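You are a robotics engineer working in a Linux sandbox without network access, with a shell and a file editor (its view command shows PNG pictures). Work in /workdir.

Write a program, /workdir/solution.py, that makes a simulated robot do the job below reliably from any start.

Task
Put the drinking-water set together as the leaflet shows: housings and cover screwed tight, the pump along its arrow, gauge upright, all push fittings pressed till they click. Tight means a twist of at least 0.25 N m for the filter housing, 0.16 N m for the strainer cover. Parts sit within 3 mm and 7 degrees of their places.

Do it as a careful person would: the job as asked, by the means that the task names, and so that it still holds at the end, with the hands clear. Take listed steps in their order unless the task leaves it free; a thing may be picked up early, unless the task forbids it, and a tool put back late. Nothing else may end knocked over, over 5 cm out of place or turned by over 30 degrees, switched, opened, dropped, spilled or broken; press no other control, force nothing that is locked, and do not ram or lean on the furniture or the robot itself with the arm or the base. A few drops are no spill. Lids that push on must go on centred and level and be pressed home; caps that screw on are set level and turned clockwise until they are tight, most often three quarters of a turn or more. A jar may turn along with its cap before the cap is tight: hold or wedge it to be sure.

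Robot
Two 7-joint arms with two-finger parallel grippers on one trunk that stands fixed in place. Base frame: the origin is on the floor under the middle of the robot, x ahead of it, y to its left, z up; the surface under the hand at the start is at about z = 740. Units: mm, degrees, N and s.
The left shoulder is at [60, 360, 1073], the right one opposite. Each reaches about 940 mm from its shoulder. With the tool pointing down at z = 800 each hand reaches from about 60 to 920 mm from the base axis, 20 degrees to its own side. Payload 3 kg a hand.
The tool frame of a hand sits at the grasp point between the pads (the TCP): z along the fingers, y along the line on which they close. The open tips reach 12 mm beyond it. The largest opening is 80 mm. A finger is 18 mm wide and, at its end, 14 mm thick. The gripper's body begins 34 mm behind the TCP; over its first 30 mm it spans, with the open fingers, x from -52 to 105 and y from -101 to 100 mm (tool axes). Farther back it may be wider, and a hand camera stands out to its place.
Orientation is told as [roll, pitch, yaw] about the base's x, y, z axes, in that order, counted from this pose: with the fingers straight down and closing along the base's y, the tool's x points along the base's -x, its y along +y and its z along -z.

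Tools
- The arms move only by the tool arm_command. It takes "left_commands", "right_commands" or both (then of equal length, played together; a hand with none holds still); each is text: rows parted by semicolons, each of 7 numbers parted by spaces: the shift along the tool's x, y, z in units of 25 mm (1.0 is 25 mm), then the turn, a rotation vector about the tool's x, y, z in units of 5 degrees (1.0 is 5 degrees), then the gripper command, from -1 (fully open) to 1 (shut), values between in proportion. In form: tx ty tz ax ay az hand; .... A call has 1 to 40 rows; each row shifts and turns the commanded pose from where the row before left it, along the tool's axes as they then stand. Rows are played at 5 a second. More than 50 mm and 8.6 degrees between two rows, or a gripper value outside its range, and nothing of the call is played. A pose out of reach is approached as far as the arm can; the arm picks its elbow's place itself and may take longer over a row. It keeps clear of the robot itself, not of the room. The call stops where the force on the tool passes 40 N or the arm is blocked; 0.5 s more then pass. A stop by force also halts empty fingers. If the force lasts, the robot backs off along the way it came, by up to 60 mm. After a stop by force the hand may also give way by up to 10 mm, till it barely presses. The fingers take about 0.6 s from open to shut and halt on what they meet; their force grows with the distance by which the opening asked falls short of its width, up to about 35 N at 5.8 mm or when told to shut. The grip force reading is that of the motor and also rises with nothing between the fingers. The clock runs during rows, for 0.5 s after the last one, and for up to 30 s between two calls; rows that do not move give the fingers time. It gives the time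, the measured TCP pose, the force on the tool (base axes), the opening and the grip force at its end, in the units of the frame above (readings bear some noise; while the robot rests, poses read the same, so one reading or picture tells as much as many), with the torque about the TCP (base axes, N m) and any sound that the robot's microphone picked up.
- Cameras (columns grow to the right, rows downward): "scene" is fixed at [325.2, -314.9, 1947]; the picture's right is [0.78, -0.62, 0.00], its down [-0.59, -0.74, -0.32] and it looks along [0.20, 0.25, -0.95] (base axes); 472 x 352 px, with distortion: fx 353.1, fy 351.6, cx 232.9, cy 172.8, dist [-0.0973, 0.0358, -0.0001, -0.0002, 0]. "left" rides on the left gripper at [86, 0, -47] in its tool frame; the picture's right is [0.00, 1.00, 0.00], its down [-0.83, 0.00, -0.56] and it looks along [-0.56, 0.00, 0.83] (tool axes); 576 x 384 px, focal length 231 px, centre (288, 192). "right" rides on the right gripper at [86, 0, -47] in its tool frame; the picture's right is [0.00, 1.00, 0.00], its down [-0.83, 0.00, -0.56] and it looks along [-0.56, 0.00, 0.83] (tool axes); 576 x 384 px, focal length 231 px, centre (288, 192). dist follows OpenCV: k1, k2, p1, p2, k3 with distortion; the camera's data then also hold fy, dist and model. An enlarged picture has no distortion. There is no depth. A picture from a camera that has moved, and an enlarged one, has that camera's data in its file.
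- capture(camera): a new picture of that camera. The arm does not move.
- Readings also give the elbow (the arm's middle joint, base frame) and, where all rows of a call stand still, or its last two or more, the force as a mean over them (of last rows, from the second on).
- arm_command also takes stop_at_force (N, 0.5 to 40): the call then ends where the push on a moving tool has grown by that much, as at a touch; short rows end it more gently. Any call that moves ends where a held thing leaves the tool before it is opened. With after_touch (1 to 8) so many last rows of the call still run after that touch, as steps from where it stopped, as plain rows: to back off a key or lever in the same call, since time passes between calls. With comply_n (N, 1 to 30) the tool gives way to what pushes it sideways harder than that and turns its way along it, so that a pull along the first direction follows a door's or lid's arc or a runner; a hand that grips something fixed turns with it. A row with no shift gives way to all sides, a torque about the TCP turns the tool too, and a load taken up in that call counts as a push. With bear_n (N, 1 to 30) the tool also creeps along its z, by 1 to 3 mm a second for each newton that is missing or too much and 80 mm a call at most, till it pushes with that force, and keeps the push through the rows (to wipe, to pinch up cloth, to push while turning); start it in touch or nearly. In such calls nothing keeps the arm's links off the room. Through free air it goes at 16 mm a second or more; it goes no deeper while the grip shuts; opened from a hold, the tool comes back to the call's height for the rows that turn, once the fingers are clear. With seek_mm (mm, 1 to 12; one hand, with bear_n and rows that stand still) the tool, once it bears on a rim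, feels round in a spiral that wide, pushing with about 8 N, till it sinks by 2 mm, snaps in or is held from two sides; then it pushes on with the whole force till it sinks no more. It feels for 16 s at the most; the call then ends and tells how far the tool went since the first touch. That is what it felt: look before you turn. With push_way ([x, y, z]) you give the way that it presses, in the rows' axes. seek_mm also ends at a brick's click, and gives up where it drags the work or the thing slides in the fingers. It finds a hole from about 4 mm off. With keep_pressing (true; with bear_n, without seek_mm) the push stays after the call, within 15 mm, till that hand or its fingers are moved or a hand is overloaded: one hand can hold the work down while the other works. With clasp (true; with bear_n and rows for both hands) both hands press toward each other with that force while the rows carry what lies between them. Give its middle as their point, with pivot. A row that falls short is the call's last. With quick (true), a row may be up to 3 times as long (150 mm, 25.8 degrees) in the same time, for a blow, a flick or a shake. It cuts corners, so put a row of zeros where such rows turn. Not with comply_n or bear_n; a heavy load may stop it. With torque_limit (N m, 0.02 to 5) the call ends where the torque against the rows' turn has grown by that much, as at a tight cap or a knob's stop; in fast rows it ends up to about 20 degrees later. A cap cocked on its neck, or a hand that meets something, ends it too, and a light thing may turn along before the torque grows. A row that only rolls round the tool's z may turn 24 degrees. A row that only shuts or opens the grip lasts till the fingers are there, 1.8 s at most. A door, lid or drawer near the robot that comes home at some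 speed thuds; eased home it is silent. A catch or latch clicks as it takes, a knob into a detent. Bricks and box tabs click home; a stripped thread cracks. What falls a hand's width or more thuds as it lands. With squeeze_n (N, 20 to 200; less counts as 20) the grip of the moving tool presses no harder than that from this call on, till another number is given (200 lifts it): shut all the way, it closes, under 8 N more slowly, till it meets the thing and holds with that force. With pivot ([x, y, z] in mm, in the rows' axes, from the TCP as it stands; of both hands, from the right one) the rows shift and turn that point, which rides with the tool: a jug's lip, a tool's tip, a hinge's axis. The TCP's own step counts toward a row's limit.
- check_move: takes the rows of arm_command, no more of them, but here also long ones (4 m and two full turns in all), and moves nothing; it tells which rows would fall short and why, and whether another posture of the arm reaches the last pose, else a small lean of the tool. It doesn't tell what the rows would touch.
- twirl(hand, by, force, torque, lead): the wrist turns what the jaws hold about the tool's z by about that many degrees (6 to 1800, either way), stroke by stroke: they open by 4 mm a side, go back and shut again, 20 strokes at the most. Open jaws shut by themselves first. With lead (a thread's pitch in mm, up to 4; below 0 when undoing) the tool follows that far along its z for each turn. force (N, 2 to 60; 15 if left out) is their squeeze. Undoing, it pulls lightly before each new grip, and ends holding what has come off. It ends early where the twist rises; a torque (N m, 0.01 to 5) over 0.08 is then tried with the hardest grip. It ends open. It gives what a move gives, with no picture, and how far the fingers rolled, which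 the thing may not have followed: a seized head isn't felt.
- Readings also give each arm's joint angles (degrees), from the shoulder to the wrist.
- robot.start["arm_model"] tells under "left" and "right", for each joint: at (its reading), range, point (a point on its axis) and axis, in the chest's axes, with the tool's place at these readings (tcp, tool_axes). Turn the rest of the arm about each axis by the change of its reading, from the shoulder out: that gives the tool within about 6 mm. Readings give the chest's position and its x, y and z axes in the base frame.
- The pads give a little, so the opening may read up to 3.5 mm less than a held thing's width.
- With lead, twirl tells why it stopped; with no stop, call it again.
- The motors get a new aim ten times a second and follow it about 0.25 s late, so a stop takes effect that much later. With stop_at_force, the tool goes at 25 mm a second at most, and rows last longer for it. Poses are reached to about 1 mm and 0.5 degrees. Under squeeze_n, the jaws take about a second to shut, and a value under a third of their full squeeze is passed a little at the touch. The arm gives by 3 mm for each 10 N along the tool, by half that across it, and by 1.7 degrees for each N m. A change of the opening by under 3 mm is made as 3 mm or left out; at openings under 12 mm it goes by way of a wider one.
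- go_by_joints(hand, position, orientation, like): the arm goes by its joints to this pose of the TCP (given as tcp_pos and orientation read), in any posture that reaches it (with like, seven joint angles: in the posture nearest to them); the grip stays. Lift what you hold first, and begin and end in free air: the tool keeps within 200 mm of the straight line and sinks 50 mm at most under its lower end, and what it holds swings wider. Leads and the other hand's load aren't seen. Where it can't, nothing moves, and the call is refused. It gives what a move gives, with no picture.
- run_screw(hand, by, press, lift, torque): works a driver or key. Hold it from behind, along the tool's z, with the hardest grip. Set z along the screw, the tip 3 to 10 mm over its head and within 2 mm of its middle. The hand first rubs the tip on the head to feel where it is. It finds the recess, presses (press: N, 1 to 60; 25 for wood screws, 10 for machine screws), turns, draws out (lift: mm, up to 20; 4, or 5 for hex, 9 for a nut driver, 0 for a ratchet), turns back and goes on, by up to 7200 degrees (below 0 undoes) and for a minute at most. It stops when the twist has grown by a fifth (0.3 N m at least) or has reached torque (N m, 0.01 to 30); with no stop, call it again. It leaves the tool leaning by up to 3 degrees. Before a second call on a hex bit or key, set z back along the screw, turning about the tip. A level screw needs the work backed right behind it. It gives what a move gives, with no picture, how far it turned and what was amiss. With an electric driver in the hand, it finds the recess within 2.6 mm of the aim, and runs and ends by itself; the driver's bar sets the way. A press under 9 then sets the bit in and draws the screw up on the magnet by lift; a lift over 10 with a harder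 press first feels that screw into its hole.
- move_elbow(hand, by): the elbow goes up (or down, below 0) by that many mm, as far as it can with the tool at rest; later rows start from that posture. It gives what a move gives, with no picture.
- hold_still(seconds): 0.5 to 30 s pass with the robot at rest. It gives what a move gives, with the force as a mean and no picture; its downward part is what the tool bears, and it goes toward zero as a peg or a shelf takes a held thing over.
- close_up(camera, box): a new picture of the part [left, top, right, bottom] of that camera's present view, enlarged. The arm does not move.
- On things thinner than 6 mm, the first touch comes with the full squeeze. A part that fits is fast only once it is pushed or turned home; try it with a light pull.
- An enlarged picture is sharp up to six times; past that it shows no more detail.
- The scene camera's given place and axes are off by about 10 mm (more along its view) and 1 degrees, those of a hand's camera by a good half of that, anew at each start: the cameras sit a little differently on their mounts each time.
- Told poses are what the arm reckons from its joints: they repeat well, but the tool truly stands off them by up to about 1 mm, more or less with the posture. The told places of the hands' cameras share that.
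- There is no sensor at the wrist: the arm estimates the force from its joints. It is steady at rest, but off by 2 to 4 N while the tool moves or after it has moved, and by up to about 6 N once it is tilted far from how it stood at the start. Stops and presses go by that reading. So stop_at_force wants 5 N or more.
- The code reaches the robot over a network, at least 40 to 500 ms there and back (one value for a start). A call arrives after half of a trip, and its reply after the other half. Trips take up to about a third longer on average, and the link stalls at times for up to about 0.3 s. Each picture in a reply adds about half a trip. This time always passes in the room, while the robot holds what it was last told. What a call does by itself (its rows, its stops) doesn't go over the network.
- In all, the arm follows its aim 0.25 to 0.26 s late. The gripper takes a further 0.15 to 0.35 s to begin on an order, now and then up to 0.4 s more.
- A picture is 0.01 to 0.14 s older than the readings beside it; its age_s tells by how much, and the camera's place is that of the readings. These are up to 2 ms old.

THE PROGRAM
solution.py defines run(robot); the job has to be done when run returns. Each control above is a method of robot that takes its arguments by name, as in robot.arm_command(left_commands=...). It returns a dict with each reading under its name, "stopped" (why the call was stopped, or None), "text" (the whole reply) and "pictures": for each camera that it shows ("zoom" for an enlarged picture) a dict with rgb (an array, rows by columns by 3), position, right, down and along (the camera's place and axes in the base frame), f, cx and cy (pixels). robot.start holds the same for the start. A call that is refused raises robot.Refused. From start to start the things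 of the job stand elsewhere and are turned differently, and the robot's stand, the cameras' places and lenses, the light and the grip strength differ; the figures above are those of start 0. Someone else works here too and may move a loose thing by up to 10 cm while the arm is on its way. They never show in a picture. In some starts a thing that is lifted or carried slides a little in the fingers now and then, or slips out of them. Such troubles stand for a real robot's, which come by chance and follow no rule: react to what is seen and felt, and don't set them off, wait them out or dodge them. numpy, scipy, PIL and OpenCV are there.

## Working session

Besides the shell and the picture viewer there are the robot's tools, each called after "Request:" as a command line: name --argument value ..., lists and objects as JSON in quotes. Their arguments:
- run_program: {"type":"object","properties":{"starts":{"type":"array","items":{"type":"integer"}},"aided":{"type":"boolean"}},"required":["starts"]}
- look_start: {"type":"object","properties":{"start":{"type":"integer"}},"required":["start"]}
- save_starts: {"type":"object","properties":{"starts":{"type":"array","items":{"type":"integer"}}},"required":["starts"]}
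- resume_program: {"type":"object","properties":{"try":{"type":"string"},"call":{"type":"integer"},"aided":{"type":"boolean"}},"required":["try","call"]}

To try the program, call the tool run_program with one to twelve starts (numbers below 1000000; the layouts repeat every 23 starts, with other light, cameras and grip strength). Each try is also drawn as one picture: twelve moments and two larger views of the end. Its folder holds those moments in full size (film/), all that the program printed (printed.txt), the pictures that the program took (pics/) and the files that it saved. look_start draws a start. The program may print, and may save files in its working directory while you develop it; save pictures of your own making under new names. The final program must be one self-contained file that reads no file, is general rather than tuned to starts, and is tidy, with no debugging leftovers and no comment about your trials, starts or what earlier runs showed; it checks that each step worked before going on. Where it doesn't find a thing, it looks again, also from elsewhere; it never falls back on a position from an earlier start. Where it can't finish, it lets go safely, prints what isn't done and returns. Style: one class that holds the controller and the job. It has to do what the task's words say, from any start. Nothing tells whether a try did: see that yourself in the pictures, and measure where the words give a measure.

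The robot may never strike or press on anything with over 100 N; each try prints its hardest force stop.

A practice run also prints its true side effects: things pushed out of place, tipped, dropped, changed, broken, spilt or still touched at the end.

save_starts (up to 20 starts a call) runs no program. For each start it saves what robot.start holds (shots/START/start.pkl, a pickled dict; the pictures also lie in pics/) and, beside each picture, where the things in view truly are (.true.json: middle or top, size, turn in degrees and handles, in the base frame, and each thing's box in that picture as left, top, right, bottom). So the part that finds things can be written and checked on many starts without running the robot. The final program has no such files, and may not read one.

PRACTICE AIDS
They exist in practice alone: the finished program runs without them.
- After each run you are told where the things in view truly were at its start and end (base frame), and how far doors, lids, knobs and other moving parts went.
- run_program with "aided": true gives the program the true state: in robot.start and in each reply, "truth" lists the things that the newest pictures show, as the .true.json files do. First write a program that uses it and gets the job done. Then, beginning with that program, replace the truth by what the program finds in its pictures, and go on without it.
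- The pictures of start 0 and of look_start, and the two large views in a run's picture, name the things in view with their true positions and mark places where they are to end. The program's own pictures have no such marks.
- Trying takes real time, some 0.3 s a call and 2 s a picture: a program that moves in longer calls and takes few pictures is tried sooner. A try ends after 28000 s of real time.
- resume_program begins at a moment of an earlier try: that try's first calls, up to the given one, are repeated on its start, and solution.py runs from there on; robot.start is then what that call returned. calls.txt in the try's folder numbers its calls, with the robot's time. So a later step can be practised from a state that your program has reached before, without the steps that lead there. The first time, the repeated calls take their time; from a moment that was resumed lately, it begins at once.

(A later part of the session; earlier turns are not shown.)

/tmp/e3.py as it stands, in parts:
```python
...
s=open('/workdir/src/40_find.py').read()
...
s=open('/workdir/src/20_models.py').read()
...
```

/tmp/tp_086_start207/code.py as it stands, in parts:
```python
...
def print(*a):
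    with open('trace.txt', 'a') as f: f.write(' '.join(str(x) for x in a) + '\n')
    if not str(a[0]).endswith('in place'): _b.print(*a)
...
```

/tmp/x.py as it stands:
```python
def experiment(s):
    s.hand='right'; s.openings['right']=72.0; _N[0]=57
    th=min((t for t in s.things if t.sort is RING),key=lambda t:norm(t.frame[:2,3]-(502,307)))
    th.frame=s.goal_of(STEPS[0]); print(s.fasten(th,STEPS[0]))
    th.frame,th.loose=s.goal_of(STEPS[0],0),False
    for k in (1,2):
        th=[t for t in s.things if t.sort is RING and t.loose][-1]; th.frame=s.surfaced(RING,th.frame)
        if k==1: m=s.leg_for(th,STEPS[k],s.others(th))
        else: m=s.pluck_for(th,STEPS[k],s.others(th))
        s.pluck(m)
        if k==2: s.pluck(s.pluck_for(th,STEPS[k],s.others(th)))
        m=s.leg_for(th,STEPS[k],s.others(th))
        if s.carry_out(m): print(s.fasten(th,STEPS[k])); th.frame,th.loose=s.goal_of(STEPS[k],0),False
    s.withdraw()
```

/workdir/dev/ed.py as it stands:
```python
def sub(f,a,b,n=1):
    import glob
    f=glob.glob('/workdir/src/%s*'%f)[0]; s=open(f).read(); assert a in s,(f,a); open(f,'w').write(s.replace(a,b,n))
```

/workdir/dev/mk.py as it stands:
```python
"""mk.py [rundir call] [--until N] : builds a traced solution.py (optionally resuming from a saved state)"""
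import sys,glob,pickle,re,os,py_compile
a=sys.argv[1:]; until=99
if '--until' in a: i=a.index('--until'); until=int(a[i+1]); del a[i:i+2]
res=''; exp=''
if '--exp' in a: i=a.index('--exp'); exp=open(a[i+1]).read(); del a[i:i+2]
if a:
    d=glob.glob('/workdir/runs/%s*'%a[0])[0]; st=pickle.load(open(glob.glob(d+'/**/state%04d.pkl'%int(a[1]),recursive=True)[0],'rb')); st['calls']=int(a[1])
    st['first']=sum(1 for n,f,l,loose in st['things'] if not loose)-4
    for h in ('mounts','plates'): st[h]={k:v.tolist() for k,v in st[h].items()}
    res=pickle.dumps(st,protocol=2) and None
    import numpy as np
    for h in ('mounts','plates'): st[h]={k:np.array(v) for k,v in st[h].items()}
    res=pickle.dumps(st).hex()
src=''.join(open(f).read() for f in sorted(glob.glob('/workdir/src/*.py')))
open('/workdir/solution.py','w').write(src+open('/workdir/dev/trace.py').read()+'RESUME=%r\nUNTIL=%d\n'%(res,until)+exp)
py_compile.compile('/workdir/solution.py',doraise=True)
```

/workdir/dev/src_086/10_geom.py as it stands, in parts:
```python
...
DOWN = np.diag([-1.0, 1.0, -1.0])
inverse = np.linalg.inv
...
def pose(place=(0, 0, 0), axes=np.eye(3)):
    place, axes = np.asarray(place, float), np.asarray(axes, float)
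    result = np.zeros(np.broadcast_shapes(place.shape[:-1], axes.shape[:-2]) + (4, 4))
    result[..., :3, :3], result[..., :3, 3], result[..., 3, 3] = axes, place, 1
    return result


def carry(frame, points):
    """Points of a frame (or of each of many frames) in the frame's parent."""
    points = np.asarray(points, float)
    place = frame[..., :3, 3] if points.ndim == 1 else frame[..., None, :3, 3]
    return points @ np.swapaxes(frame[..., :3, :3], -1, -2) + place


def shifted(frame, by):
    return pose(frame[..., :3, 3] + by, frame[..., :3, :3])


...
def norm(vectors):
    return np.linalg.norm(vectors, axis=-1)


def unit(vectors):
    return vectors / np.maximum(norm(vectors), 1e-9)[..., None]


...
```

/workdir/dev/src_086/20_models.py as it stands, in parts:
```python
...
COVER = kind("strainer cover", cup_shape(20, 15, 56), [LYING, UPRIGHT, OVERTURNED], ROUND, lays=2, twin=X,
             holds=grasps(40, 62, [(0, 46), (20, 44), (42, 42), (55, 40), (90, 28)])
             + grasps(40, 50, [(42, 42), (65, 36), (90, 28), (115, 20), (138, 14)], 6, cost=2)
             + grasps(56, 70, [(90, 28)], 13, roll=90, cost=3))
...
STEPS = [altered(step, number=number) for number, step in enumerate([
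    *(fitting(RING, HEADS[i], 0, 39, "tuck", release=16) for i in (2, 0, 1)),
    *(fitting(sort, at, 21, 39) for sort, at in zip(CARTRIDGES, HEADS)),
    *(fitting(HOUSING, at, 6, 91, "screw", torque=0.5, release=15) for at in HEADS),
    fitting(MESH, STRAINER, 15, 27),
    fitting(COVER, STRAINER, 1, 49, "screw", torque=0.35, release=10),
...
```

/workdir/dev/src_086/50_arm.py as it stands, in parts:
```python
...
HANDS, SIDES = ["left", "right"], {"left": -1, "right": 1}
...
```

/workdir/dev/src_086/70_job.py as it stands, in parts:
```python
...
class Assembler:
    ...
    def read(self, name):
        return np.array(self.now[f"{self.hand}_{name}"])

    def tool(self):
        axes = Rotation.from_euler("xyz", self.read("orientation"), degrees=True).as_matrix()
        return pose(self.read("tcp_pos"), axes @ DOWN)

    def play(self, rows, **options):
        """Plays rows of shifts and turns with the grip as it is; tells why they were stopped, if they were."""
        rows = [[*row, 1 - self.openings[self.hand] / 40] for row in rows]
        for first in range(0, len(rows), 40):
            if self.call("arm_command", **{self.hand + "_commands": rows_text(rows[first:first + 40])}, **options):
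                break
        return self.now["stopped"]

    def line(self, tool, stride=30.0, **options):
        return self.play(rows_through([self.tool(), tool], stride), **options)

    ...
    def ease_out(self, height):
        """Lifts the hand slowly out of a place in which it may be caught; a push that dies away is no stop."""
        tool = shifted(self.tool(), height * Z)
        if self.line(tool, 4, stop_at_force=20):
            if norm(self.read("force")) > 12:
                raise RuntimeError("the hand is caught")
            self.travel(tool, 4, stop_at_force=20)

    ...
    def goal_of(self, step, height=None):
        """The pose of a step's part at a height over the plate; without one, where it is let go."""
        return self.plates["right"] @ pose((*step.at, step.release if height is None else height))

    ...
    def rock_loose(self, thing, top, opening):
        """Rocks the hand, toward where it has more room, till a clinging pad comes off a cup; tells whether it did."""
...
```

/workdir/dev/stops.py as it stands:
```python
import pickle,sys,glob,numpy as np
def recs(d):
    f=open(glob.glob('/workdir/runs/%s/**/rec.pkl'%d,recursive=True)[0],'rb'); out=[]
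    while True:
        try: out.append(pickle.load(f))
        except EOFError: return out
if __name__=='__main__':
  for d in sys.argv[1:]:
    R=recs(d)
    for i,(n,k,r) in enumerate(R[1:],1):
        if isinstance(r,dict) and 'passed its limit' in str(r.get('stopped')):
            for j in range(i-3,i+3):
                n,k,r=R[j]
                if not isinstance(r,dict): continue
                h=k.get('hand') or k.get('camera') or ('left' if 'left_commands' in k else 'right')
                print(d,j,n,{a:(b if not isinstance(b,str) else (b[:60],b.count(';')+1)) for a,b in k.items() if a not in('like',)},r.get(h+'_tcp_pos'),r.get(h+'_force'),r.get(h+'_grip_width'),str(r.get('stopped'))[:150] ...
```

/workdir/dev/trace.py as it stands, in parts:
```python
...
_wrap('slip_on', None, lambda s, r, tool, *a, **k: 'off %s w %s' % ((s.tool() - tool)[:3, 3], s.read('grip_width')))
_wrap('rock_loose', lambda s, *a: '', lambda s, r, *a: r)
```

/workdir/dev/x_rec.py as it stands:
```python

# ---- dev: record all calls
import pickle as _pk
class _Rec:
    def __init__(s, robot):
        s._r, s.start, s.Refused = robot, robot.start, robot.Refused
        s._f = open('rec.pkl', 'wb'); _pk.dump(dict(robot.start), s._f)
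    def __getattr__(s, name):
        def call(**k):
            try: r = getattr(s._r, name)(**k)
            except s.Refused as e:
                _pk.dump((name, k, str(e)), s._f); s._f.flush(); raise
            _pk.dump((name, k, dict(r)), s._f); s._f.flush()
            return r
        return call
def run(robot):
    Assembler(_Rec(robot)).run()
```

```bash
cd /workdir; cat > /tmp/a.py <<'E'
import sys; sys.path.insert(0,'dev')
from stops import recs
R=recs('086_start196')
for i,(n,k,r) in enumerate(R[1:],1):
    if (i>=228 and n=='twirl') or i>=257:
        h='right'
        print(i,n,{a:(b if not isinstance(b,str) else b[:50]) for a,b in k.items() if a not in('like','hand')}, r[h+'_tcp_pos'],r[h+'_orientation'],r[h+'_grip_width'],r[h+'_finger_force'],r[h+'_force'],r[h+'_ft_torque'],r['stopped'],r.get('fingers rolled'))
        if i==259: print(r['text'][:900])
E
python3 /tmp/a.py | cut -c1-520
```

```text
234 twirl {'by': 200.0, 'force': 15, 'torque': 0.5, 'lead': 3.0} [711.1, 38.2, 865.1] [0.0, -0.2, -19.9] 70.0 0.1 [-0.4, -0.2, 0.4] [0.05, -0.2, -0.12] None 200.0
240 twirl {'by': 200.0, 'force': 15, 'torque': 0.5, 'lead': 3.0} [711.5, 38.2, 863.1] [0.2, -0.1, -20.4] 70.2 0.1 [0.7, -0.5, 2.8] [0.06, -0.07, 0.0] None 200.0
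244 twirl {'by': 200.0, 'force': 15, 'torque': 0.5, 'lead': 3.0} [711.7, 38.2, 861.2] [0.0, 0.1, -20.1] 70.7 0.0 [0.9, -0.4, 1.9] [0.07, -0.14, 0.04] None 200.0
247 twirl {'by': 200.0, 'force': 15, 'torque': 0.5, 'lead': 3.0} [711.5, 38.1, 859.8] [0.2, 0.0, -20.6] 70.9 0.1 [0.2, 1.1, 2.2] [-0.1, -0.11, 0.01] None 200.0
253 twirl {'by': 200.0, 'force': 15, 'torque': 0.5, 'lead': 3.0} [711.5, 38.0, 857.6] [0.1, 0.3, -20.4] 70.6 0.1 [0.5, -0.7, 1.5] [0.17, -0.2, 0.0] None 200.0
257 arm_command {'right_commands': '0.0173 0.0046 -0.0317 -0.0598 -0.0077 -0.0236 -0.7'} [712.7, 37.2, 857.8] [0.1, 0.0, -179.9] 70.6 0.0 [0.0, -0.1, -0.3] [0.1, -0.14, -0.02] None None
258 arm_command {'right_commands': '-0.0227 -0.0312 -0.0077 0.0202 -0.0077 0.0364 -0.7'} [711.7, 38.4, 858.1] [0.1, 0.1, -179.9] 70.6 0.2 [-0.3, 0.0, 0.5] [-0.06, -0.22, 0.01] None None
259 twirl {'by': 200.0, 'force': 15, 'torque': 0.5, 'lead': 3.0} [694.6, 41.8, 859.6] [0.1, 0.1, -41.2] 69.8 1.9 [-0.7, 6.0, 0.3] [-0.03, -0.15, 0.12] None 200.0
time: 511.2
left_tcp_pos: [379.9, 520.4, 1080.3]
left_orientation: [0.0, 0.1, -0.2]
left_force: [-0.5, 0.8, 0.3]
left_mean force: [-0.48, 0.86, 0.33]
left_ft_torque: [-0.27, -0.22, 0.05]
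left_grip_width: 44.3
left_finger_force: 0.0
left_joint angles: [-25.2, -34.7, -1.3, 150.4, -0.8, 64.3, -26.0]
left_elbow: [-42.1, 314.1, 1380.2]
right_tcp_pos: [694.6, 41.8, 859.6]
right_orientation: [0.1, 0.1, -41.2]
right_force: [-0.7, 6.0, 0.3]
right_mean force: [-0.12, 12.54, -1.3]
right_ft_torque: [-0.03, -0.15, 0.12]
right_grip_width: 69.8
right_finger_force: 1.9
right_joint angles: [37.4, 51.0, -7.3, 72.7, 6.9, 56.7, 70.2]
right_elbow: [301.9, -188.0, 1207.9]
chest position: [0.1, 0.2, 1073.0]
chest axes: [[1.0, 0.0, 0.0], [0.0, 1.0, -0.0001], [0.0, 0.0001, 1.0]]
fingers rolled: 200.0
strokes: 4
260 arm_command {'right_commands': '0.0000 0.0000 0.0000 0.0000 0.0000 0.0000 -0.6750;'} [695.4, 42.3, 859.3] [0.3, 0.1, -40.9] 68.0 4.4 [2.5, 8.4, -0.9] [-0.01, -0.17, 0.12] None None
261 arm_command {'right_commands': '-0.0000 -0.0000 -0.0000 -0.0000 -0.2000 -0.0000 -0'} [695.2, 42.3, 860.0] [0.4, 0.0, -40.9] 68.0 5.1 [4.1, 8.2, 0.5] [0.04, -0.17, 0.12] None None
262 arm_command {'right_commands': '-0.0000 -0.0000 -0.0000 -0.0000 -0.2000 -0.0000 -0'} [695.6, 42.2, 861.1] [0.4, -0.4, -41.3] 68.0 4.2 [4.9, 6.2, -0.4] [0.18, -0.12, 0.09] None None
263 arm_command {'right_commands': '-0.0000 -0.0000 -0.0000 -0.0000 -0.2000 -0.0000 -0'} [696.2, 42.0, 861.8] [0.5, -0.3, -41.1] 67.9 3.7 [5.0, 4.4, 2.3] [0.25, -0.12, 0.06] None None
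264 arm_command {'right_commands': '-0.0008 0.0014 -0.1571 0.0000 0.0000 0.0000 -0.675', 'stop_at_force': 20} [695.7, 42.3, 864.4] [-0.2, 0.2, -41.0] 67.9 3.5 [2.3, 6.1, -3.3] [0.02, -0.27, -0.01] stopped in row 5 (right hand): the force on the tool changed by as much as was asked; the commanded pose now lies on the row's line, as far along as the tool got None
265 arm_command {'right_commands': '-0.0011 -0.0002 -0.1497 -0.0100 -0.0071 0.0014 -0.', 'stop_at_force': 20} [695.5, 42.5, 864.4] [-0.2, 0.1, -41.4] 67.9 3.9 [4.2, 6.9, -2.4] [-0.02, 0.02, 0.08] stopped in row 4 (right hand): the force on the tool changed by as much as was asked; the commanded pose now lies on the row's line, as far along as the tool got None
266 arm_command {'right_commands': '0.0002 -0.0005 -0.1429 0.0000 0.0000 0.0000 -0.675', 'stop_at_force': 20} [695.5, 42.4, 864.5] [-0.3, 0.3, -41.2] 68.0 4.4 [4.5, 7.0, -3.3] [0.03, 0.01, -0.01] stopped in row 5 (right hand): the force on the tool changed by as much as was asked; the commanded pose now lies on the row's line, as far along as the tool got None
267 arm_command {'right_commands': '0.0011 -0.0003 -0.1423 -0.0029 -0.0057 0.0057 -0.6', 'stop_at_force': 20} [695.5, 42.4, 864.5] [-0.3, 0.2, -41.2] 68.0 4.3 [4.0, 5.7, -4.7] [0.17, -0.09, 0.02] stopped in row 4 (right hand): the force on the tool changed by as much as was asked; the commanded pose now lies on the row's line, as far along as the tool got None
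```

```bash
cd /workdir; cp /tmp/tp_086_start196/state0192.pkl runs/086_start196/; cat > /tmp/xh.py <<'E'
C=np.array([711.6,38.2,858.0])
def show(s,tag):
    t=s.tool(); c=carry(inverse(t),np.r_[C[:2],t[2,3]])
    _b.print(tag,'cup in tool',c[:2],'z %.1f'%t[2,3],'ori',s.read('orientation'),'w',s.read('grip_width'),'ff',s.read('finger_force'),'F tool',t[:3,:3].T@s.read('force'),'T',t[:3,:3].T@s.read('ft_torque')*10,str(s.now['stopped'])[:70])
def setup(s):
    s.hand='right'; s.openings['right']=70.0; show(s,'start')
E
cat /tmp/xh.py - > /tmp/x.py <<'E'
def experiment(s):
    setup(s)
    # roll about the stuck point so that the hand comes back to the middle, and beyond
    t=s.tool(); c=carry(inverse(t),C)
    for k in range(8):
        s.play(np.tile([0,0,0,0,0,np.sign(c[0]*c[1])*0.4],(4,1)),pivot=[float(np.clip(c[0],-9,9)),float(np.sign(c[1])*35),0.0]); show(s,'roll %d'%k)
E
python3 dev/mk.py 086_start196 192 --exp /tmp/x.py
```

```text
(no output)
```

Request:
resume_program --try "086_start196" --call 259

```text
start 196: the program ran to its end; ended at 525 s after 8 calls; force stops 0; side effects: wf housing0 is still touched; picture: runs/087_start196/film.png
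truly, at the start (base frame, mm): seal ring middle [638.0, 411.0, 750.0], turned -99.0 degrees; white cartridge middle [595.0, 205.0, 775.0], turned -51.0 degrees; seal ring middle [727.0, 397.0, 750.0], turned -99.0 degrees; black cartridge middle [469.0, 139.0, 775.0], turned 102.0 degrees; seal ring middle [816.0, 383.0, 750.0], turned -99.0 degrees; orange cartridge middle [454.0, 13.0, 775.0], turned -32.0 degrees; strainer mesh middle [656.0, 301.0, 757.0], turned 11.0 degrees; filter housing middle [827.0, -300.0, 792.0], turned -85.0 degrees; filter housing middle [817.0, -200.0, 768.0], turned 43.0 degrees; filter housing middle [816.0, 48.0, 768.0], turned 98.0 degrees; strainer cover middle [509.0, -63.0, 760.0], turned 140.0 degrees; water pump middle [800.0, -468.0, 765.0], turned 175.0 degrees; link pipe middle [461.0, -162.0, 748.0], turned 19.0 degrees; blue hose tail middle [659.0, -440.0, 749.0], turned -172.0 degrees; link pipe middle [709.0, -351.0, 748.0], turned 166.0 degrees; green hose tail middle [703.0, -284.0, 749.0], turned -79.0 degrees
truly, at the end (base frame, mm): seal ring middle [711.0, -138.0, 766.0], turned 71.0 degrees; white cartridge middle [712.0, 37.0, 819.0], turned -61.0 degrees; seal ring middle [711.0, 37.0, 766.0], turned -165.0 degrees; black cartridge middle [713.0, -50.0, 819.0], turned -9.0 degrees; seal ring middle [712.0, -51.0, 766.0], turned -154.0 degrees; orange cartridge middle [712.0, -138.0, 819.0], turned -153.0 degrees; strainer mesh middle [656.0, 301.0, 757.0], turned 11.0 degrees; filter housing middle [712.0, 38.0, 821.0], turned -82.0 degrees; filter housing middle [817.0, -200.0, 768.0], turned 43.0 degrees; filter housing middle [538.0, 321.0, 768.0], turned 180.0 degrees; strainer cover middle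 [509.0, -63.0, 760.0], turned 140.0 degrees; water pump middle [800.0, -468.0, 765.0], turned 175.0 degrees; blue hose tail middle [659.0, -440.0, 749.0], turned -172.0 degrees; link pipe middle [709.0, -351.0, 748.0], turned 166.0 degrees; green hose tail middle [703.0, -284.0, 749.0], turned -79.0 degrees; pressure gauge middle [444.0, -478.0, 760.0], turned -31.0 degrees
start cup in tool [-15.    8.6] z 859.5 ori [  0.1   0.1 -41.2] w 69.8 ff 2.5 F tool [ 4.5  4.1 -0.3] T [-0.8 -1.3 -1.2] None
roll 0 cup in tool [-11.2   7.7] z 859.1 ori [  0.3  -0.1 -32.9] w 70.0 ff 3.2 F tool [3.5 6.2 2. ] T [-0.4 -2.  -0.6] None
roll 1 cup in tool [-7.3  7.4] z 859.5 ori [  0.1  -0.1 -25.1] w 70.2 ff 3.5 F tool [2.7 7.9 1. ] T [ 2.2 -3.1 -0.4] None
roll 2 cup in tool [-3.5  7.4] z 859.5 ori [  0.4  -0.2 -17.4] w 70.7 ff 5.4 F tool [-0.1 10.8  0.4] T [ 1.4 -1.9  0.2] None
roll 3 cup in tool [0.1 7.7] z 859.6 ori [ 0.2 -0.3 -9.7] w 70.7 ff 5.1 F tool [-0.9 10.6  0.8] T [-0.1 -3.7  1.7] None
roll 4 cup in tool [3.8 7.9] z 859.5 ori [ 0.3 -0.5 -1.6] w 70.7 ff 5.7 F tool [-3.8 10.5  2.3] T [-0.3 -1.6  3.3] None
roll 5 cup in tool [6.7 8.1] z 859.9 ori [ 0.2 -0.4  6.2] w 71.3 ff 7.1 F tool [-4.4 15.   1.7] T [ 1.  -3.   2.6] None
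roll 6 cup in tool [9.6 8.1] z 860.2 ori [ 0.1 -0.3 14.1] w 71.6 ff 8.5 F tool [-6.4 17.6  0.4] T [ 0.6 -3.7  3.7] None
roll 7 cup in tool [12.5  9.2] z 860.3 ori [ 0.3 -0.3 22.2] w 71.8 ff 9.4 F tool [-5.7 20.  -0.4] T [ 0.7 -2.1  3.9] None
cpu 1 calls 200
```

```bash
cd /workdir; cat /tmp/xh.py - > /tmp/x.py <<'E'
def experiment(s):
    setup(s)
    t=s.tool(); c=carry(inverse(t),C)
    s.play(np.tile([0,0,0,0,0,np.sign(c[0]*c[1])*0.8],(8,1)),pivot=[float(np.clip(c[0],-9,9)),float(np.sign(c[1])*35),0.0]); show(s,'roll')
    s.robot.close_up(camera='right',box=[100,100,476,384])
    for k in range(6):
        s.play(np.tile([0,0,0.04,0,0,0],(2,1))); show(s,'sink %d'%k)
        if norm(s.read('force'))>28: break
    s.line(pose(np.r_[s.tool()[:2,3],859.5],s.tool()[:3,:3])); show(s,'back')
    for k in range(5):
        s.play(np.tile([0,0.04,0,0,0,0],(1,1))); show(s,'pull %d'%k)
        if norm(s.read('force'))>32: break
E
python3 dev/mk.py 086_start196 192 --exp /tmp/x.py
```

```text
(no output)
```

Request:
resume_program --try "086_start196" --call 259

```text
start 196: the program ran to its end; ended at 529 s after 14 calls; force stops 0; side effects: none; picture: runs/088_start196/film.png
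truly, at the start (base frame, mm): seal ring middle [638.0, 411.0, 750.0], turned -99.0 degrees; white cartridge middle [595.0, 205.0, 775.0], turned -51.0 degrees; seal ring middle [727.0, 397.0, 750.0], turned -99.0 degrees; black cartridge middle [469.0, 139.0, 775.0], turned 102.0 degrees; seal ring middle [816.0, 383.0, 750.0], turned -99.0 degrees; orange cartridge middle [454.0, 13.0, 775.0], turned -32.0 degrees; strainer mesh middle [656.0, 301.0, 757.0], turned 11.0 degrees; filter housing middle [827.0, -300.0, 792.0], turned -85.0 degrees; filter housing middle [817.0, -200.0, 768.0], turned 43.0 degrees; filter housing middle [816.0, 48.0, 768.0], turned 98.0 degrees; strainer cover middle [509.0, -63.0, 760.0], turned 140.0 degrees; water pump middle [800.0, -468.0, 765.0], turned 175.0 degrees; link pipe middle [461.0, -162.0, 748.0], turned 19.0 degrees; blue hose tail middle [659.0, -440.0, 749.0], turned -172.0 degrees; link pipe middle [709.0, -351.0, 748.0], turned 166.0 degrees; green hose tail middle [703.0, -284.0, 749.0], turned -79.0 degrees
truly, at the end (base frame, mm): seal ring middle [711.0, -138.0, 766.0], turned 71.0 degrees; white cartridge middle [712.0, 37.0, 819.0], turned -61.0 degrees; seal ring middle [711.0, 37.0, 766.0], turned -165.0 degrees; black cartridge middle [713.0, -50.0, 819.0], turned -9.0 degrees; seal ring middle [712.0, -51.0, 766.0], turned -154.0 degrees; orange cartridge middle [712.0, -138.0, 819.0], turned -153.0 degrees; strainer mesh middle [656.0, 301.0, 757.0], turned 11.0 degrees; filter housing middle [712.0, 38.0, 821.0], turned -82.0 degrees; filter housing middle [817.0, -200.0, 768.0], turned 43.0 degrees; filter housing middle [538.0, 321.0, 768.0], turned 180.0 degrees; strainer cover middle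 [509.0, -63.0, 760.0], turned 140.0 degrees; water pump middle [800.0, -468.0, 765.0], turned 175.0 degrees; link pipe middle [461.0, -162.0, 748.0], turned 19.0 degrees; blue hose tail middle [659.0, -440.0, 749.0], turned -172.0 degrees; link pipe middle [709.0, -351.0, 748.0], turned 166.0 degrees; green hose tail middle [703.0, -284.0, 749.0], turned -79.0 degrees
start cup in tool [-15.    8.6] z 859.5 ori [  0.1   0.1 -41.2] w 69.8 ff 2.5 F tool [ 4.5  4.1 -0.3] T [-0.8 -1.3 -1.2] None
roll cup in tool [0.4 7.7] z 859.3 ori [ 0.   0.  -9.3] w 70.9 ff 6.4 F tool [-3.8 12.7  2.6] T [ 2.6 -0.7  0.7] None
sink 0 cup in tool [0.3 7.5] z 859.2 ori [ 0.2  0.  -9.2] w 70.6 ff 4.2 F tool [ 0.2  9.4 -2.4] T [ 0.9 -0.8 -0.7] None
sink 1 cup in tool [0.4 7.4] z 859.0 ori [ 0.4 -0.1 -9.2] w 70.4 ff 3.7 F tool [ 0.3  7.8 -4.2] T [-0.  -0.8 -0.7] None
sink 2 cup in tool [0.4 7.5] z 857.6 ori [ 0.4 -0.2 -9.2] w 70.2 ff 3.4 F tool [ 1.6  6.7 -6.3] T [-1.6 -2.4 -0.2] None
sink 3 cup in tool [0.3 7.8] z 855.7 ori [ 0.5 -0.2 -9.3] w 70.6 ff 4.4 F tool [-0.3  8.4 -5.7] T [-3.  -1.7  0.9] None
sink 4 cup in tool [0.3 7.6] z 853.6 ori [ 0.4 -0.2 -9.3] w 70.6 ff 5.1 F tool [-2.1  7.6 -5.4] T [-2.4 -1.1  2.6] None
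sink 5 cup in tool [0.3 7.4] z 850.9 ori [ 0.4 -0.1 -9.2] w 70.4 ff 3.9 F tool [-0.2  6.2 -5.5] T [-2.2 -0.4  0. ] None
back cup in tool [-1.   7.7] z 854.0 ori [-0.1  0.1 -9.2] w 70.6 ff 4.5 F tool [-1.4  7.9  2. ] T [-1.  -0.3  0.8] None
pull 0 cup in tool [-1.   7.7] z 854.1 ori [-0.2  0.1 -9.2] w 70.4 ff 4.1 F tool [-1.   7.3  2.3] T [-1.1 -0.6  0.7] None
pull 1 cup in tool [-0.7  7.4] z 854.4 ori [-0.1  0.2 -9.2] w 70.0 ff 2.9 F tool [0.5 5.6 1. ] T [ 0.1 -1.3  0.6] None
pull 2 cup in tool [-0.   7.2] z 855.8 ori [-0.1  0.1 -9.2] w 69.7 ff 1.8 F tool [1.  4.2 0.9] T [ 1.3  0.1 -0.2] None
pull 3 cup in tool [0.7 7.5] z 856.1 ori [ 0.   0.1 -9.2] w 69.7 ff 1.5 F tool [0.4 2.5 1.5] T [ 0.4 -0.3  0.2] None
pull 4 cup in tool [-0.1  6.7] z 855.5 ori [ 0.   0.1 -9.2] w 69.3 ff 0.0 F tool [-0.9 -0.6  0.9] T [-1.3 -0.7  0.8] None
cpu 0 calls 205
```

```bash
cd /workdir; cat /tmp/xh.py - > /tmp/x.py <<'E'
def experiment(s):
    setup(s)
    for k in range(3):
        t=s.tool()
        s.line(pose(np.r_[C[:2],t[2,3]],t[:3,:3]),3,stop_at_force=12); show(s,'centre %d'%k)
    s.ease_out(55); show(s,'out')
E
python3 dev/mk.py 086_start196 192 --exp /tmp/x.py; ls runs/063_start44 runs/063_start44/* | head -40; grep -n "c=59[0-9]" -r runs/063_start44/trace.txt runs/063_start44/*/trace.txt | cut -c1-260
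```

```text
runs/063_start44/calls.txt
runs/063_start44/f016_1.jpg
runs/063_start44/f016_2.jpg
runs/063_start44/f016_3.jpg
runs/063_start44/f016_4.jpg
runs/063_start44/f016_5.jpg
runs/063_start44/f016_6.jpg
runs/063_start44/f016_7.jpg
runs/063_start44/f016_8.jpg
runs/063_start44/f017_10.jpg
runs/063_start44/f017_11.jpg
runs/063_start44/f017_12.jpg
runs/063_start44/f017_13.jpg
runs/063_start44/f017_14.jpg
runs/063_start44/f017_15.jpg
runs/063_start44/f017_16.jpg
runs/063_start44/f017_17.jpg
runs/063_start44/f017_9.jpg
runs/063_start44/f018_18.jpg
runs/063_start44/f018_19.jpg
runs/063_start44/f018_20.jpg
runs/063_start44/f018_21.jpg
runs/063_start44/f018_22.jpg
runs/063_start44/f018_23.jpg
runs/063_start44/f018_24.jpg
runs/063_start44/f018_25.jpg
runs/063_start44/f018_26.jpg
runs/063_start44/f019_27.jpg
runs/063_start44/f020_28.jpg
runs/063_start44/f020_29.jpg
runs/063_start44/f020_30.jpg
runs/063_start44/f021_31.jpg
runs/063_start44/f022_32.jpg
runs/063_start44/f023_33.jpg
runs/063_start44/f024_34.jpg
runs/063_start44/f025_35.jpg
runs/063_start44/f025_36.jpg
runs/063_start44/f025_37.jpg
runs/063_start44/f026_38.jpg
runs/063_start44/f027_39.jpg
runs/063_start44/trace.txt:390:      . twirl {'by': 60.0, 'force': 15, 'torque': 0.35, 'lead': 3.0} c=594 t=1206.4 tcp [616.4  88.  816.5] F [-25.9   8.3   5.6] w 56.6 heard None rolled 60.0 STOP None
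runs/063_start44/trace.txt:391:      . arm_command {} c=596 t=1209.0 tcp [614.6  87.9 817.1] F [ 1.5  0.9 -3. ] w 60.8 heard None rolled None STOP the force on the tool passed its limit at 61 N (
runs/063_start44/trace.txt:392:      . arm_command {} c=597 t=1210.5 tcp [615.7  88.  817. ] F [ 5.7  2.5 -4. ] w 58.4 heard None rolled None STOP the force on the tool passed its limit at 99 N (
runs/063_start44/trace.txt:394:. arm_command {} c=598 t=1211.7 tcp [613.   87.7 817.2] F [ 4.3  1.3 -7.4] w 64.0 heard None rolled None STOP the force on the tool passed its limit at 62 N (grep: runs/063_start44/*/trace.txt: No such file or directory
```

Request:
resume_program --try "086_start196" --call 259

```text
start 196: the program ran to its end; ended at 519 s after 4 calls; force stops 0; side effects: none; picture: runs/089_start196/film.png
truly, at the start (base frame, mm): seal ring middle [638.0, 411.0, 750.0], turned -99.0 degrees; white cartridge middle [595.0, 205.0, 775.0], turned -51.0 degrees; seal ring middle [727.0, 397.0, 750.0], turned -99.0 degrees; black cartridge middle [469.0, 139.0, 775.0], turned 102.0 degrees; seal ring middle [816.0, 383.0, 750.0], turned -99.0 degrees; orange cartridge middle [454.0, 13.0, 775.0], turned -32.0 degrees; strainer mesh middle [656.0, 301.0, 757.0], turned 11.0 degrees; filter housing middle [827.0, -300.0, 792.0], turned -85.0 degrees; filter housing middle [817.0, -200.0, 768.0], turned 43.0 degrees; filter housing middle [816.0, 48.0, 768.0], turned 98.0 degrees; strainer cover middle [509.0, -63.0, 760.0], turned 140.0 degrees; water pump middle [800.0, -468.0, 765.0], turned 175.0 degrees; link pipe middle [461.0, -162.0, 748.0], turned 19.0 degrees; blue hose tail middle [659.0, -440.0, 749.0], turned -172.0 degrees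; link pipe middle [709.0, -351.0, 748.0], turned 166.0 degrees; green hose tail middle [703.0, -284.0, 749.0], turned -79.0 degrees
truly, at the end (base frame, mm): seal ring middle [711.0, -138.0, 766.0], turned 71.0 degrees; white cartridge middle [712.0, 37.0, 819.0], turned -61.0 degrees; seal ring middle [711.0, 37.0, 766.0], turned -165.0 degrees; black cartridge middle [713.0, -50.0, 819.0], turned -9.0 degrees; seal ring middle [712.0, -51.0, 766.0], turned -154.0 degrees; orange cartridge middle [712.0, -138.0, 819.0], turned -153.0 degrees; strainer mesh middle [656.0, 301.0, 757.0], turned 11.0 degrees; filter housing middle [712.0, 38.0, 821.0], turned -82.0 degrees; filter housing middle [817.0, -200.0, 768.0], turned 43.0 degrees; filter housing middle [538.0, 321.0, 768.0], turned 180.0 degrees; strainer cover middle [509.0, -63.0, 760.0], turned 140.0 degrees; water pump middle [800.0, -468.0, 765.0], turned 175.0 degrees; link pipe middle [461.0, -162.0, 748.0], turned 19.0 degrees; blue hose tail middle [659.0, -440.0, 749.0], turned -172.0 degrees; link pipe middle [709.0, -351.0, 748.0], turned 166.0 degrees; green hose tail middle [703.0, -284.0, 749.0], turned -79.0 degrees
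start cup in tool [-15.    8.6] z 859.5 ori [  0.1   0.1 -41.2] w 69.8 ff 2.5 F tool [ 4.5  4.1 -0.3] T [-0.8 -1.3 -1.2] None
centre 0 cup in tool [1.8 2.1] z 858.6 ori [  0.    0.  -41.3] w 69.3 ff 0.0 F tool [ 0.9 -0.2 -1.7] T [-1.2 -1.1  1. ] None
centre 1 cup in tool [-0.4  0. ] z 858.9 ori [  0.    0.  -41.3] w 69.3 ff 0.1 F tool [-0.8 -1.2  0.6] T [-2.1 -1.1  0.3] None
centre 2 cup in tool [-0.2  0.1] z 858.9 ori [  0.    0.  -41.3] w 69.3 ff 0.0 F tool [-0.8 -1.   0.6] T [-1.9 -1.   0.4] None
out cup in tool [-0.1  0.1] z 913.4 ori [  0.    0.  -41.3] w 69.3 ff 0.1 F tool [ 0.1 -1.3  1.2] T [-2.7 -0.4  1.8] None
cpu 0 calls 196
```

```bash
cd /workdir; cat dev/ed.py; python3 - <<'E'
import sys; sys.path.insert(0,'dev')
from ed import sub
sub('70','''    def rock_loose(self, thing, top, opening):
        """Rocks the hand, toward where it has more room, till a clinging pad comes off a cup; tells whether it did."""
''','''    def recentre(self, thing, top, opening):
        """Brings the hand back to a cup's middle, rocking it while a pad clings; tells whether it got there."""
''')
sub('70','''        for angle in (9, 14, 20):
            if self.play(np.outer([side] * angle + [-side] * angle, [0, 0, 0, 0, 0.2, 0])):
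                break
            if norm((self.tool() - top)[:2, 3]) < 2.5:
                return True
        return False
''','''        for angle in (0, 9, 14, 20):
            if angle and self.play(np.outer([side] * angle + [-side] * angle, [0, 0, 0, 0, 0.2, 0])):
                break
            way = (top - self.tool())[:3, 3] * (1, 1, 0)
            if self.read("force") @ unit(way) > -8:
                self.line(shifted(self.tool(), way), 3, stop_at_force=15)
            if norm((self.tool() - top)[:2, 3]) < 3.5:
                return True
        return False
''')
sub('70','not self.rock_loose(','not self.recentre(')
E
sed -i "s/_wrap('rock_loose'/_wrap('recentre'/" dev/trace.py; grep -n "def unit" -A4 src/10_geom.py; ls runs/063_start44/*.pkl; sed -n 375,392p runs/063_start44/trace.txt | cut -c1-200
```

```text
def sub(f,a,b,n=1):
    import glob
    f=glob.glob('/workdir/src/%s*'%f)[0]; s=open(f).read(); assert a in s,(f,a); open(f,'w').write(s.replace(a,b,n))
48:def unit(vectors):
49-    return vectors / np.maximum(norm(vectors), 1e-9)[..., None]
50-
51-
52-def angle_between(a, b):
runs/063_start44/state0032.pkl
runs/063_start44/state0058.pkl
runs/063_start44/state0102.pkl
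runs/063_start44/state0128.pkl
runs/063_start44/state0152.pkl
runs/063_start44/state0195.pkl
runs/063_start44/state0219.pkl
runs/063_start44/state0245.pkl
runs/063_start44/state0315.pkl
runs/063_start44/state0406.pkl
runs/063_start44/state0500.pkl
runs/063_start44/state0523.pkl
    fit pic60  score 0.67 n337 [ 0.7 -0.1  0.5 -0.3 -0.4  0.2]
    fit pic60  score 0.55 n315 [-0.4  0.  -0.6  0.1 -0.1 -0. ]
    fit pic60  score 0.68 n334 [ 0.3 -0.3  0.3 -0.3 -0.4  0.3]
    fit pic60 plate score 0.59 n167 [ 0.3 -0.5 -0.2 -0.   0.   0. ]
      . arm_command {'stop_at_force': 7} c=555 t=1105.6 tcp [625.3  86.9 817.9] F [ 1.9  0.8 -0.7] w 39.7 heard None rolled None STOP the force on the tool changed by as much as was 
    < lower True off [-0.5  0.1  1.6] F [ 1.9  0.8 -0.7]
  < bring True
    > screw t=1112 c=559 
      fit pic61 plate score 0.58 n624 [-0.6  0.5  0.6 -0.   0.   0. ]
      . twirl {'by': 60.0, 'force': 15, 'torque': 0.35, 'lead': 3.0} c=567 t=1130.1 tcp [625.3  88.1 820.3] F [ 0.8 -1.1  0.9] w 60.5 heard None rolled 60.0 STOP None
      . twirl {'by': 60.0, 'force': 15, 'torque': 0.35, 'lead': 3.0} c=570 t=1141.6 tcp [625.2  87.5 819.3] F [ 1.3  0.5 -0.7] w 60.0 heard None rolled 60.0 STOP None
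      . twirl {'by': 60.0, 'force': 15, 'torque': 0.35, 'lead': 3.0} c=576 t=1155.7 tcp [625.   87.1 818.4] F [0.2 0.  0.3] w 60.8 heard None rolled 60.0 STOP None
      . twirl {'by': 60.0, 'force': 15, 'torque': 0.35, 'lead': 3.0} c=579 t=1166.7 tcp [624.7  87.7 818.4] F [ 0.7  0.2 -0.3] w 60.6 heard None rolled 60.0 STOP None
      . twirl {'by': 60.0, 'force': 15, 'torque': 0.35, 'lead': 3.0} c=582 t=1177.7 tcp [625.3  87.8 817.6] F [ 0.7 -0.6 -0.6] w 60.2 heard None rolled 60.0 STOP None
      . twirl {'by': 60.0, 'force': 15, 'torque': 0.35, 'lead': 3.0} c=588 t=1192.2 tcp [624.9  87.6 817.6] F [2.  0.6 1.3] w 60.3 heard None rolled 60.0 STOP None
      . twirl {'by': 60.0, 'force': 15, 'torque': 0.35, 'lead': 3.0} c=594 t=1206.4 tcp [616.4  88.  816.5] F [-25.9   8.3   5.6] w 56.6 heard None rolled 60.0 STOP None
      . arm_command {} c=596 t=1209.0 tcp [614.6  87.9 817.1] F [ 1.5  0.9 -3. ] w 60.8 heard None rolled None STOP the force on the tool passed its limit at 61 N (
      . arm_command {} c=597 t=1210.5 tcp [615.7  88.  817. ] F [ 5.7  2.5 -4. ] w 58.4 heard None rolled None STOP the force on the tool passed its limit at 99 N (
```

```bash
cd /workdir; cat /tmp/xh.py - > /tmp/x.py <<'E'
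def experiment(s):
    C[:]=(625.0,87.7,817.0)
    s.hand=min(HANDS,key=lambda h:norm(np.array(s.now[h+'_tcp_pos'])-C)); s.openings[s.hand]=float(s.read('grip_width')); show(s,'start')
    th=[t for t in s.things if t.sort is COVER][0]; th.frame=s.goal_of(STEPS[10],1)
    old=s.play
    def play(*a,**k):
        r=old(*a,**k); show(s,'play'); return r
    s.play=play
    _b.print(s.recentre(th,pose(C,DOWN),52.0))
    s.ease_out(55)
E
python3 dev/mk.py 063_start44 523 --exp /tmp/x.py
```

```text
(no output)
```

Request:
resume_program --try "063_start44" --call 594

```text
start 44: the program ran to its end; ended at 1217 s after 4 calls; force stops 0; side effects: none; picture: runs/090_start44/film.png
truly, at the start (base frame, mm): seal ring middle [567.0, 323.0, 750.0], turned -94.0 degrees; white cartridge middle [467.0, 44.0, 775.0], turned 52.0 degrees; seal ring middle [656.0, 316.0, 750.0], turned -94.0 degrees; black cartridge middle [796.0, 79.0, 775.0], turned 82.0 degrees; seal ring middle [746.0, 309.0, 750.0], turned -94.0 degrees; orange cartridge middle [797.0, 190.0, 775.0], turned 73.0 degrees; strainer mesh middle [589.0, 165.0, 757.0], turned -54.0 degrees; filter housing middle [838.0, -347.0, 768.0], turned -78.0 degrees; filter housing middle [659.0, -557.0, 768.0], turned -21.0 degrees; filter housing middle [896.0, 262.0, 768.0], turned -141.0 degrees; strainer cover middle [787.0, -33.0, 760.0], turned 11.0 degrees; water pump middle [732.0, -343.0, 765.0], turned -137.0 degrees; link pipe middle [465.0, -116.0, 748.0], turned 9.0 degrees; blue hose tail middle [553.0, -83.0, 749.0], turned -32.0 degrees; link pipe middle [381.0, -192.0, 748.0], turned -148.0 degrees; green hose tail middle [746.0, -462.0, 749.0], turned 159.0 degrees
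truly, at the end (base frame, mm): seal ring middle [712.0, -139.0, 766.0], turned 56.0 degrees; white cartridge middle [711.0, 38.0, 819.0], turned 76.0 degrees; seal ring middle [711.0, -50.0, 766.0], turned -167.0 degrees; black cartridge middle [713.0, -50.0, 819.0], turned 108.0 degrees; seal ring middle [712.0, 38.0, 766.0], turned -165.0 degrees; orange cartridge middle [713.0, -138.0, 819.0], turned 3.0 degrees; strainer mesh middle [626.0, 86.0, 795.0], turned -40.0 degrees; filter housing middle [712.0, -50.0, 821.0], turned -69.0 degrees; filter housing middle [712.0, 38.0, 821.0], turned -137.0 degrees; filter housing middle [712.0, -138.0, 821.0], turned -59.0 degrees; strainer cover middle [625.0, 87.0, 798.0], turned 23.0 degrees; water pump middle [732.0, -343.0, 765.0], turned -137.0 degrees; link pipe middle [465.0, -116.0, 748.0], turned 9.0 degrees; blue hose tail middle [553.0, -83.0, 749.0], turned -32.0 degrees; link pipe middle [381.0, -192.0, 748.0], turned -148.0 degrees; green hose tail middle [746.0, -462.0, 749.0], turned 159.0 degrees
start cup in tool [-0.3  8.3] z 816.4 ori [  0.1   0.  -90.3] w 56.6 ff 0.0 F tool [  8.2 -25.9  -5.6] T [-5.  -3.6 -2.3] None
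play cup in tool [-0.3  4.8] z 816.3 ori [  0.   -0.2 -90. ] w 49.4 ff 0.1 F tool [  4.7 -12.7  -2.8] T [-1.8 -3.1 -1.5] None
play cup in tool [-0.1  0.6] z 815.8 ori [ -0.2   0.1 -90.1] w 51.5 ff 0.0 F tool [1.9 0.2 1.6] T [-1.6 -0.9 -1. ] None
play cup in tool [0.  0.7] z 815.8 ori [ -0.2   0.1 -90.2] w 51.5 ff 0.0 F tool [1.9 0.1 1.7] T [-1.7 -0.9 -1. ] None
True
play cup in tool [ 0.1 -0.3] z 870.5 ori [ -0.2   0.1 -90.2] w 51.5 ff 0.0 F tool [1.6 1.2 0.4] T [ 1.4 -0.8 -0.7] None
cpu 1 calls 527
```

```bash
cd /workdir; cat src/*.py dev/x_rec.py > solution.py; python3 -m py_compile solution.py; cp -r src dev/src_091; df -h /workdir /tmp | tail -2; du -sh runs
```

```text
/dev/vda        252G  8.1G   74G  10% /
/dev/vda        252G  8.1G   74G  10% /
6.1G	runs
```

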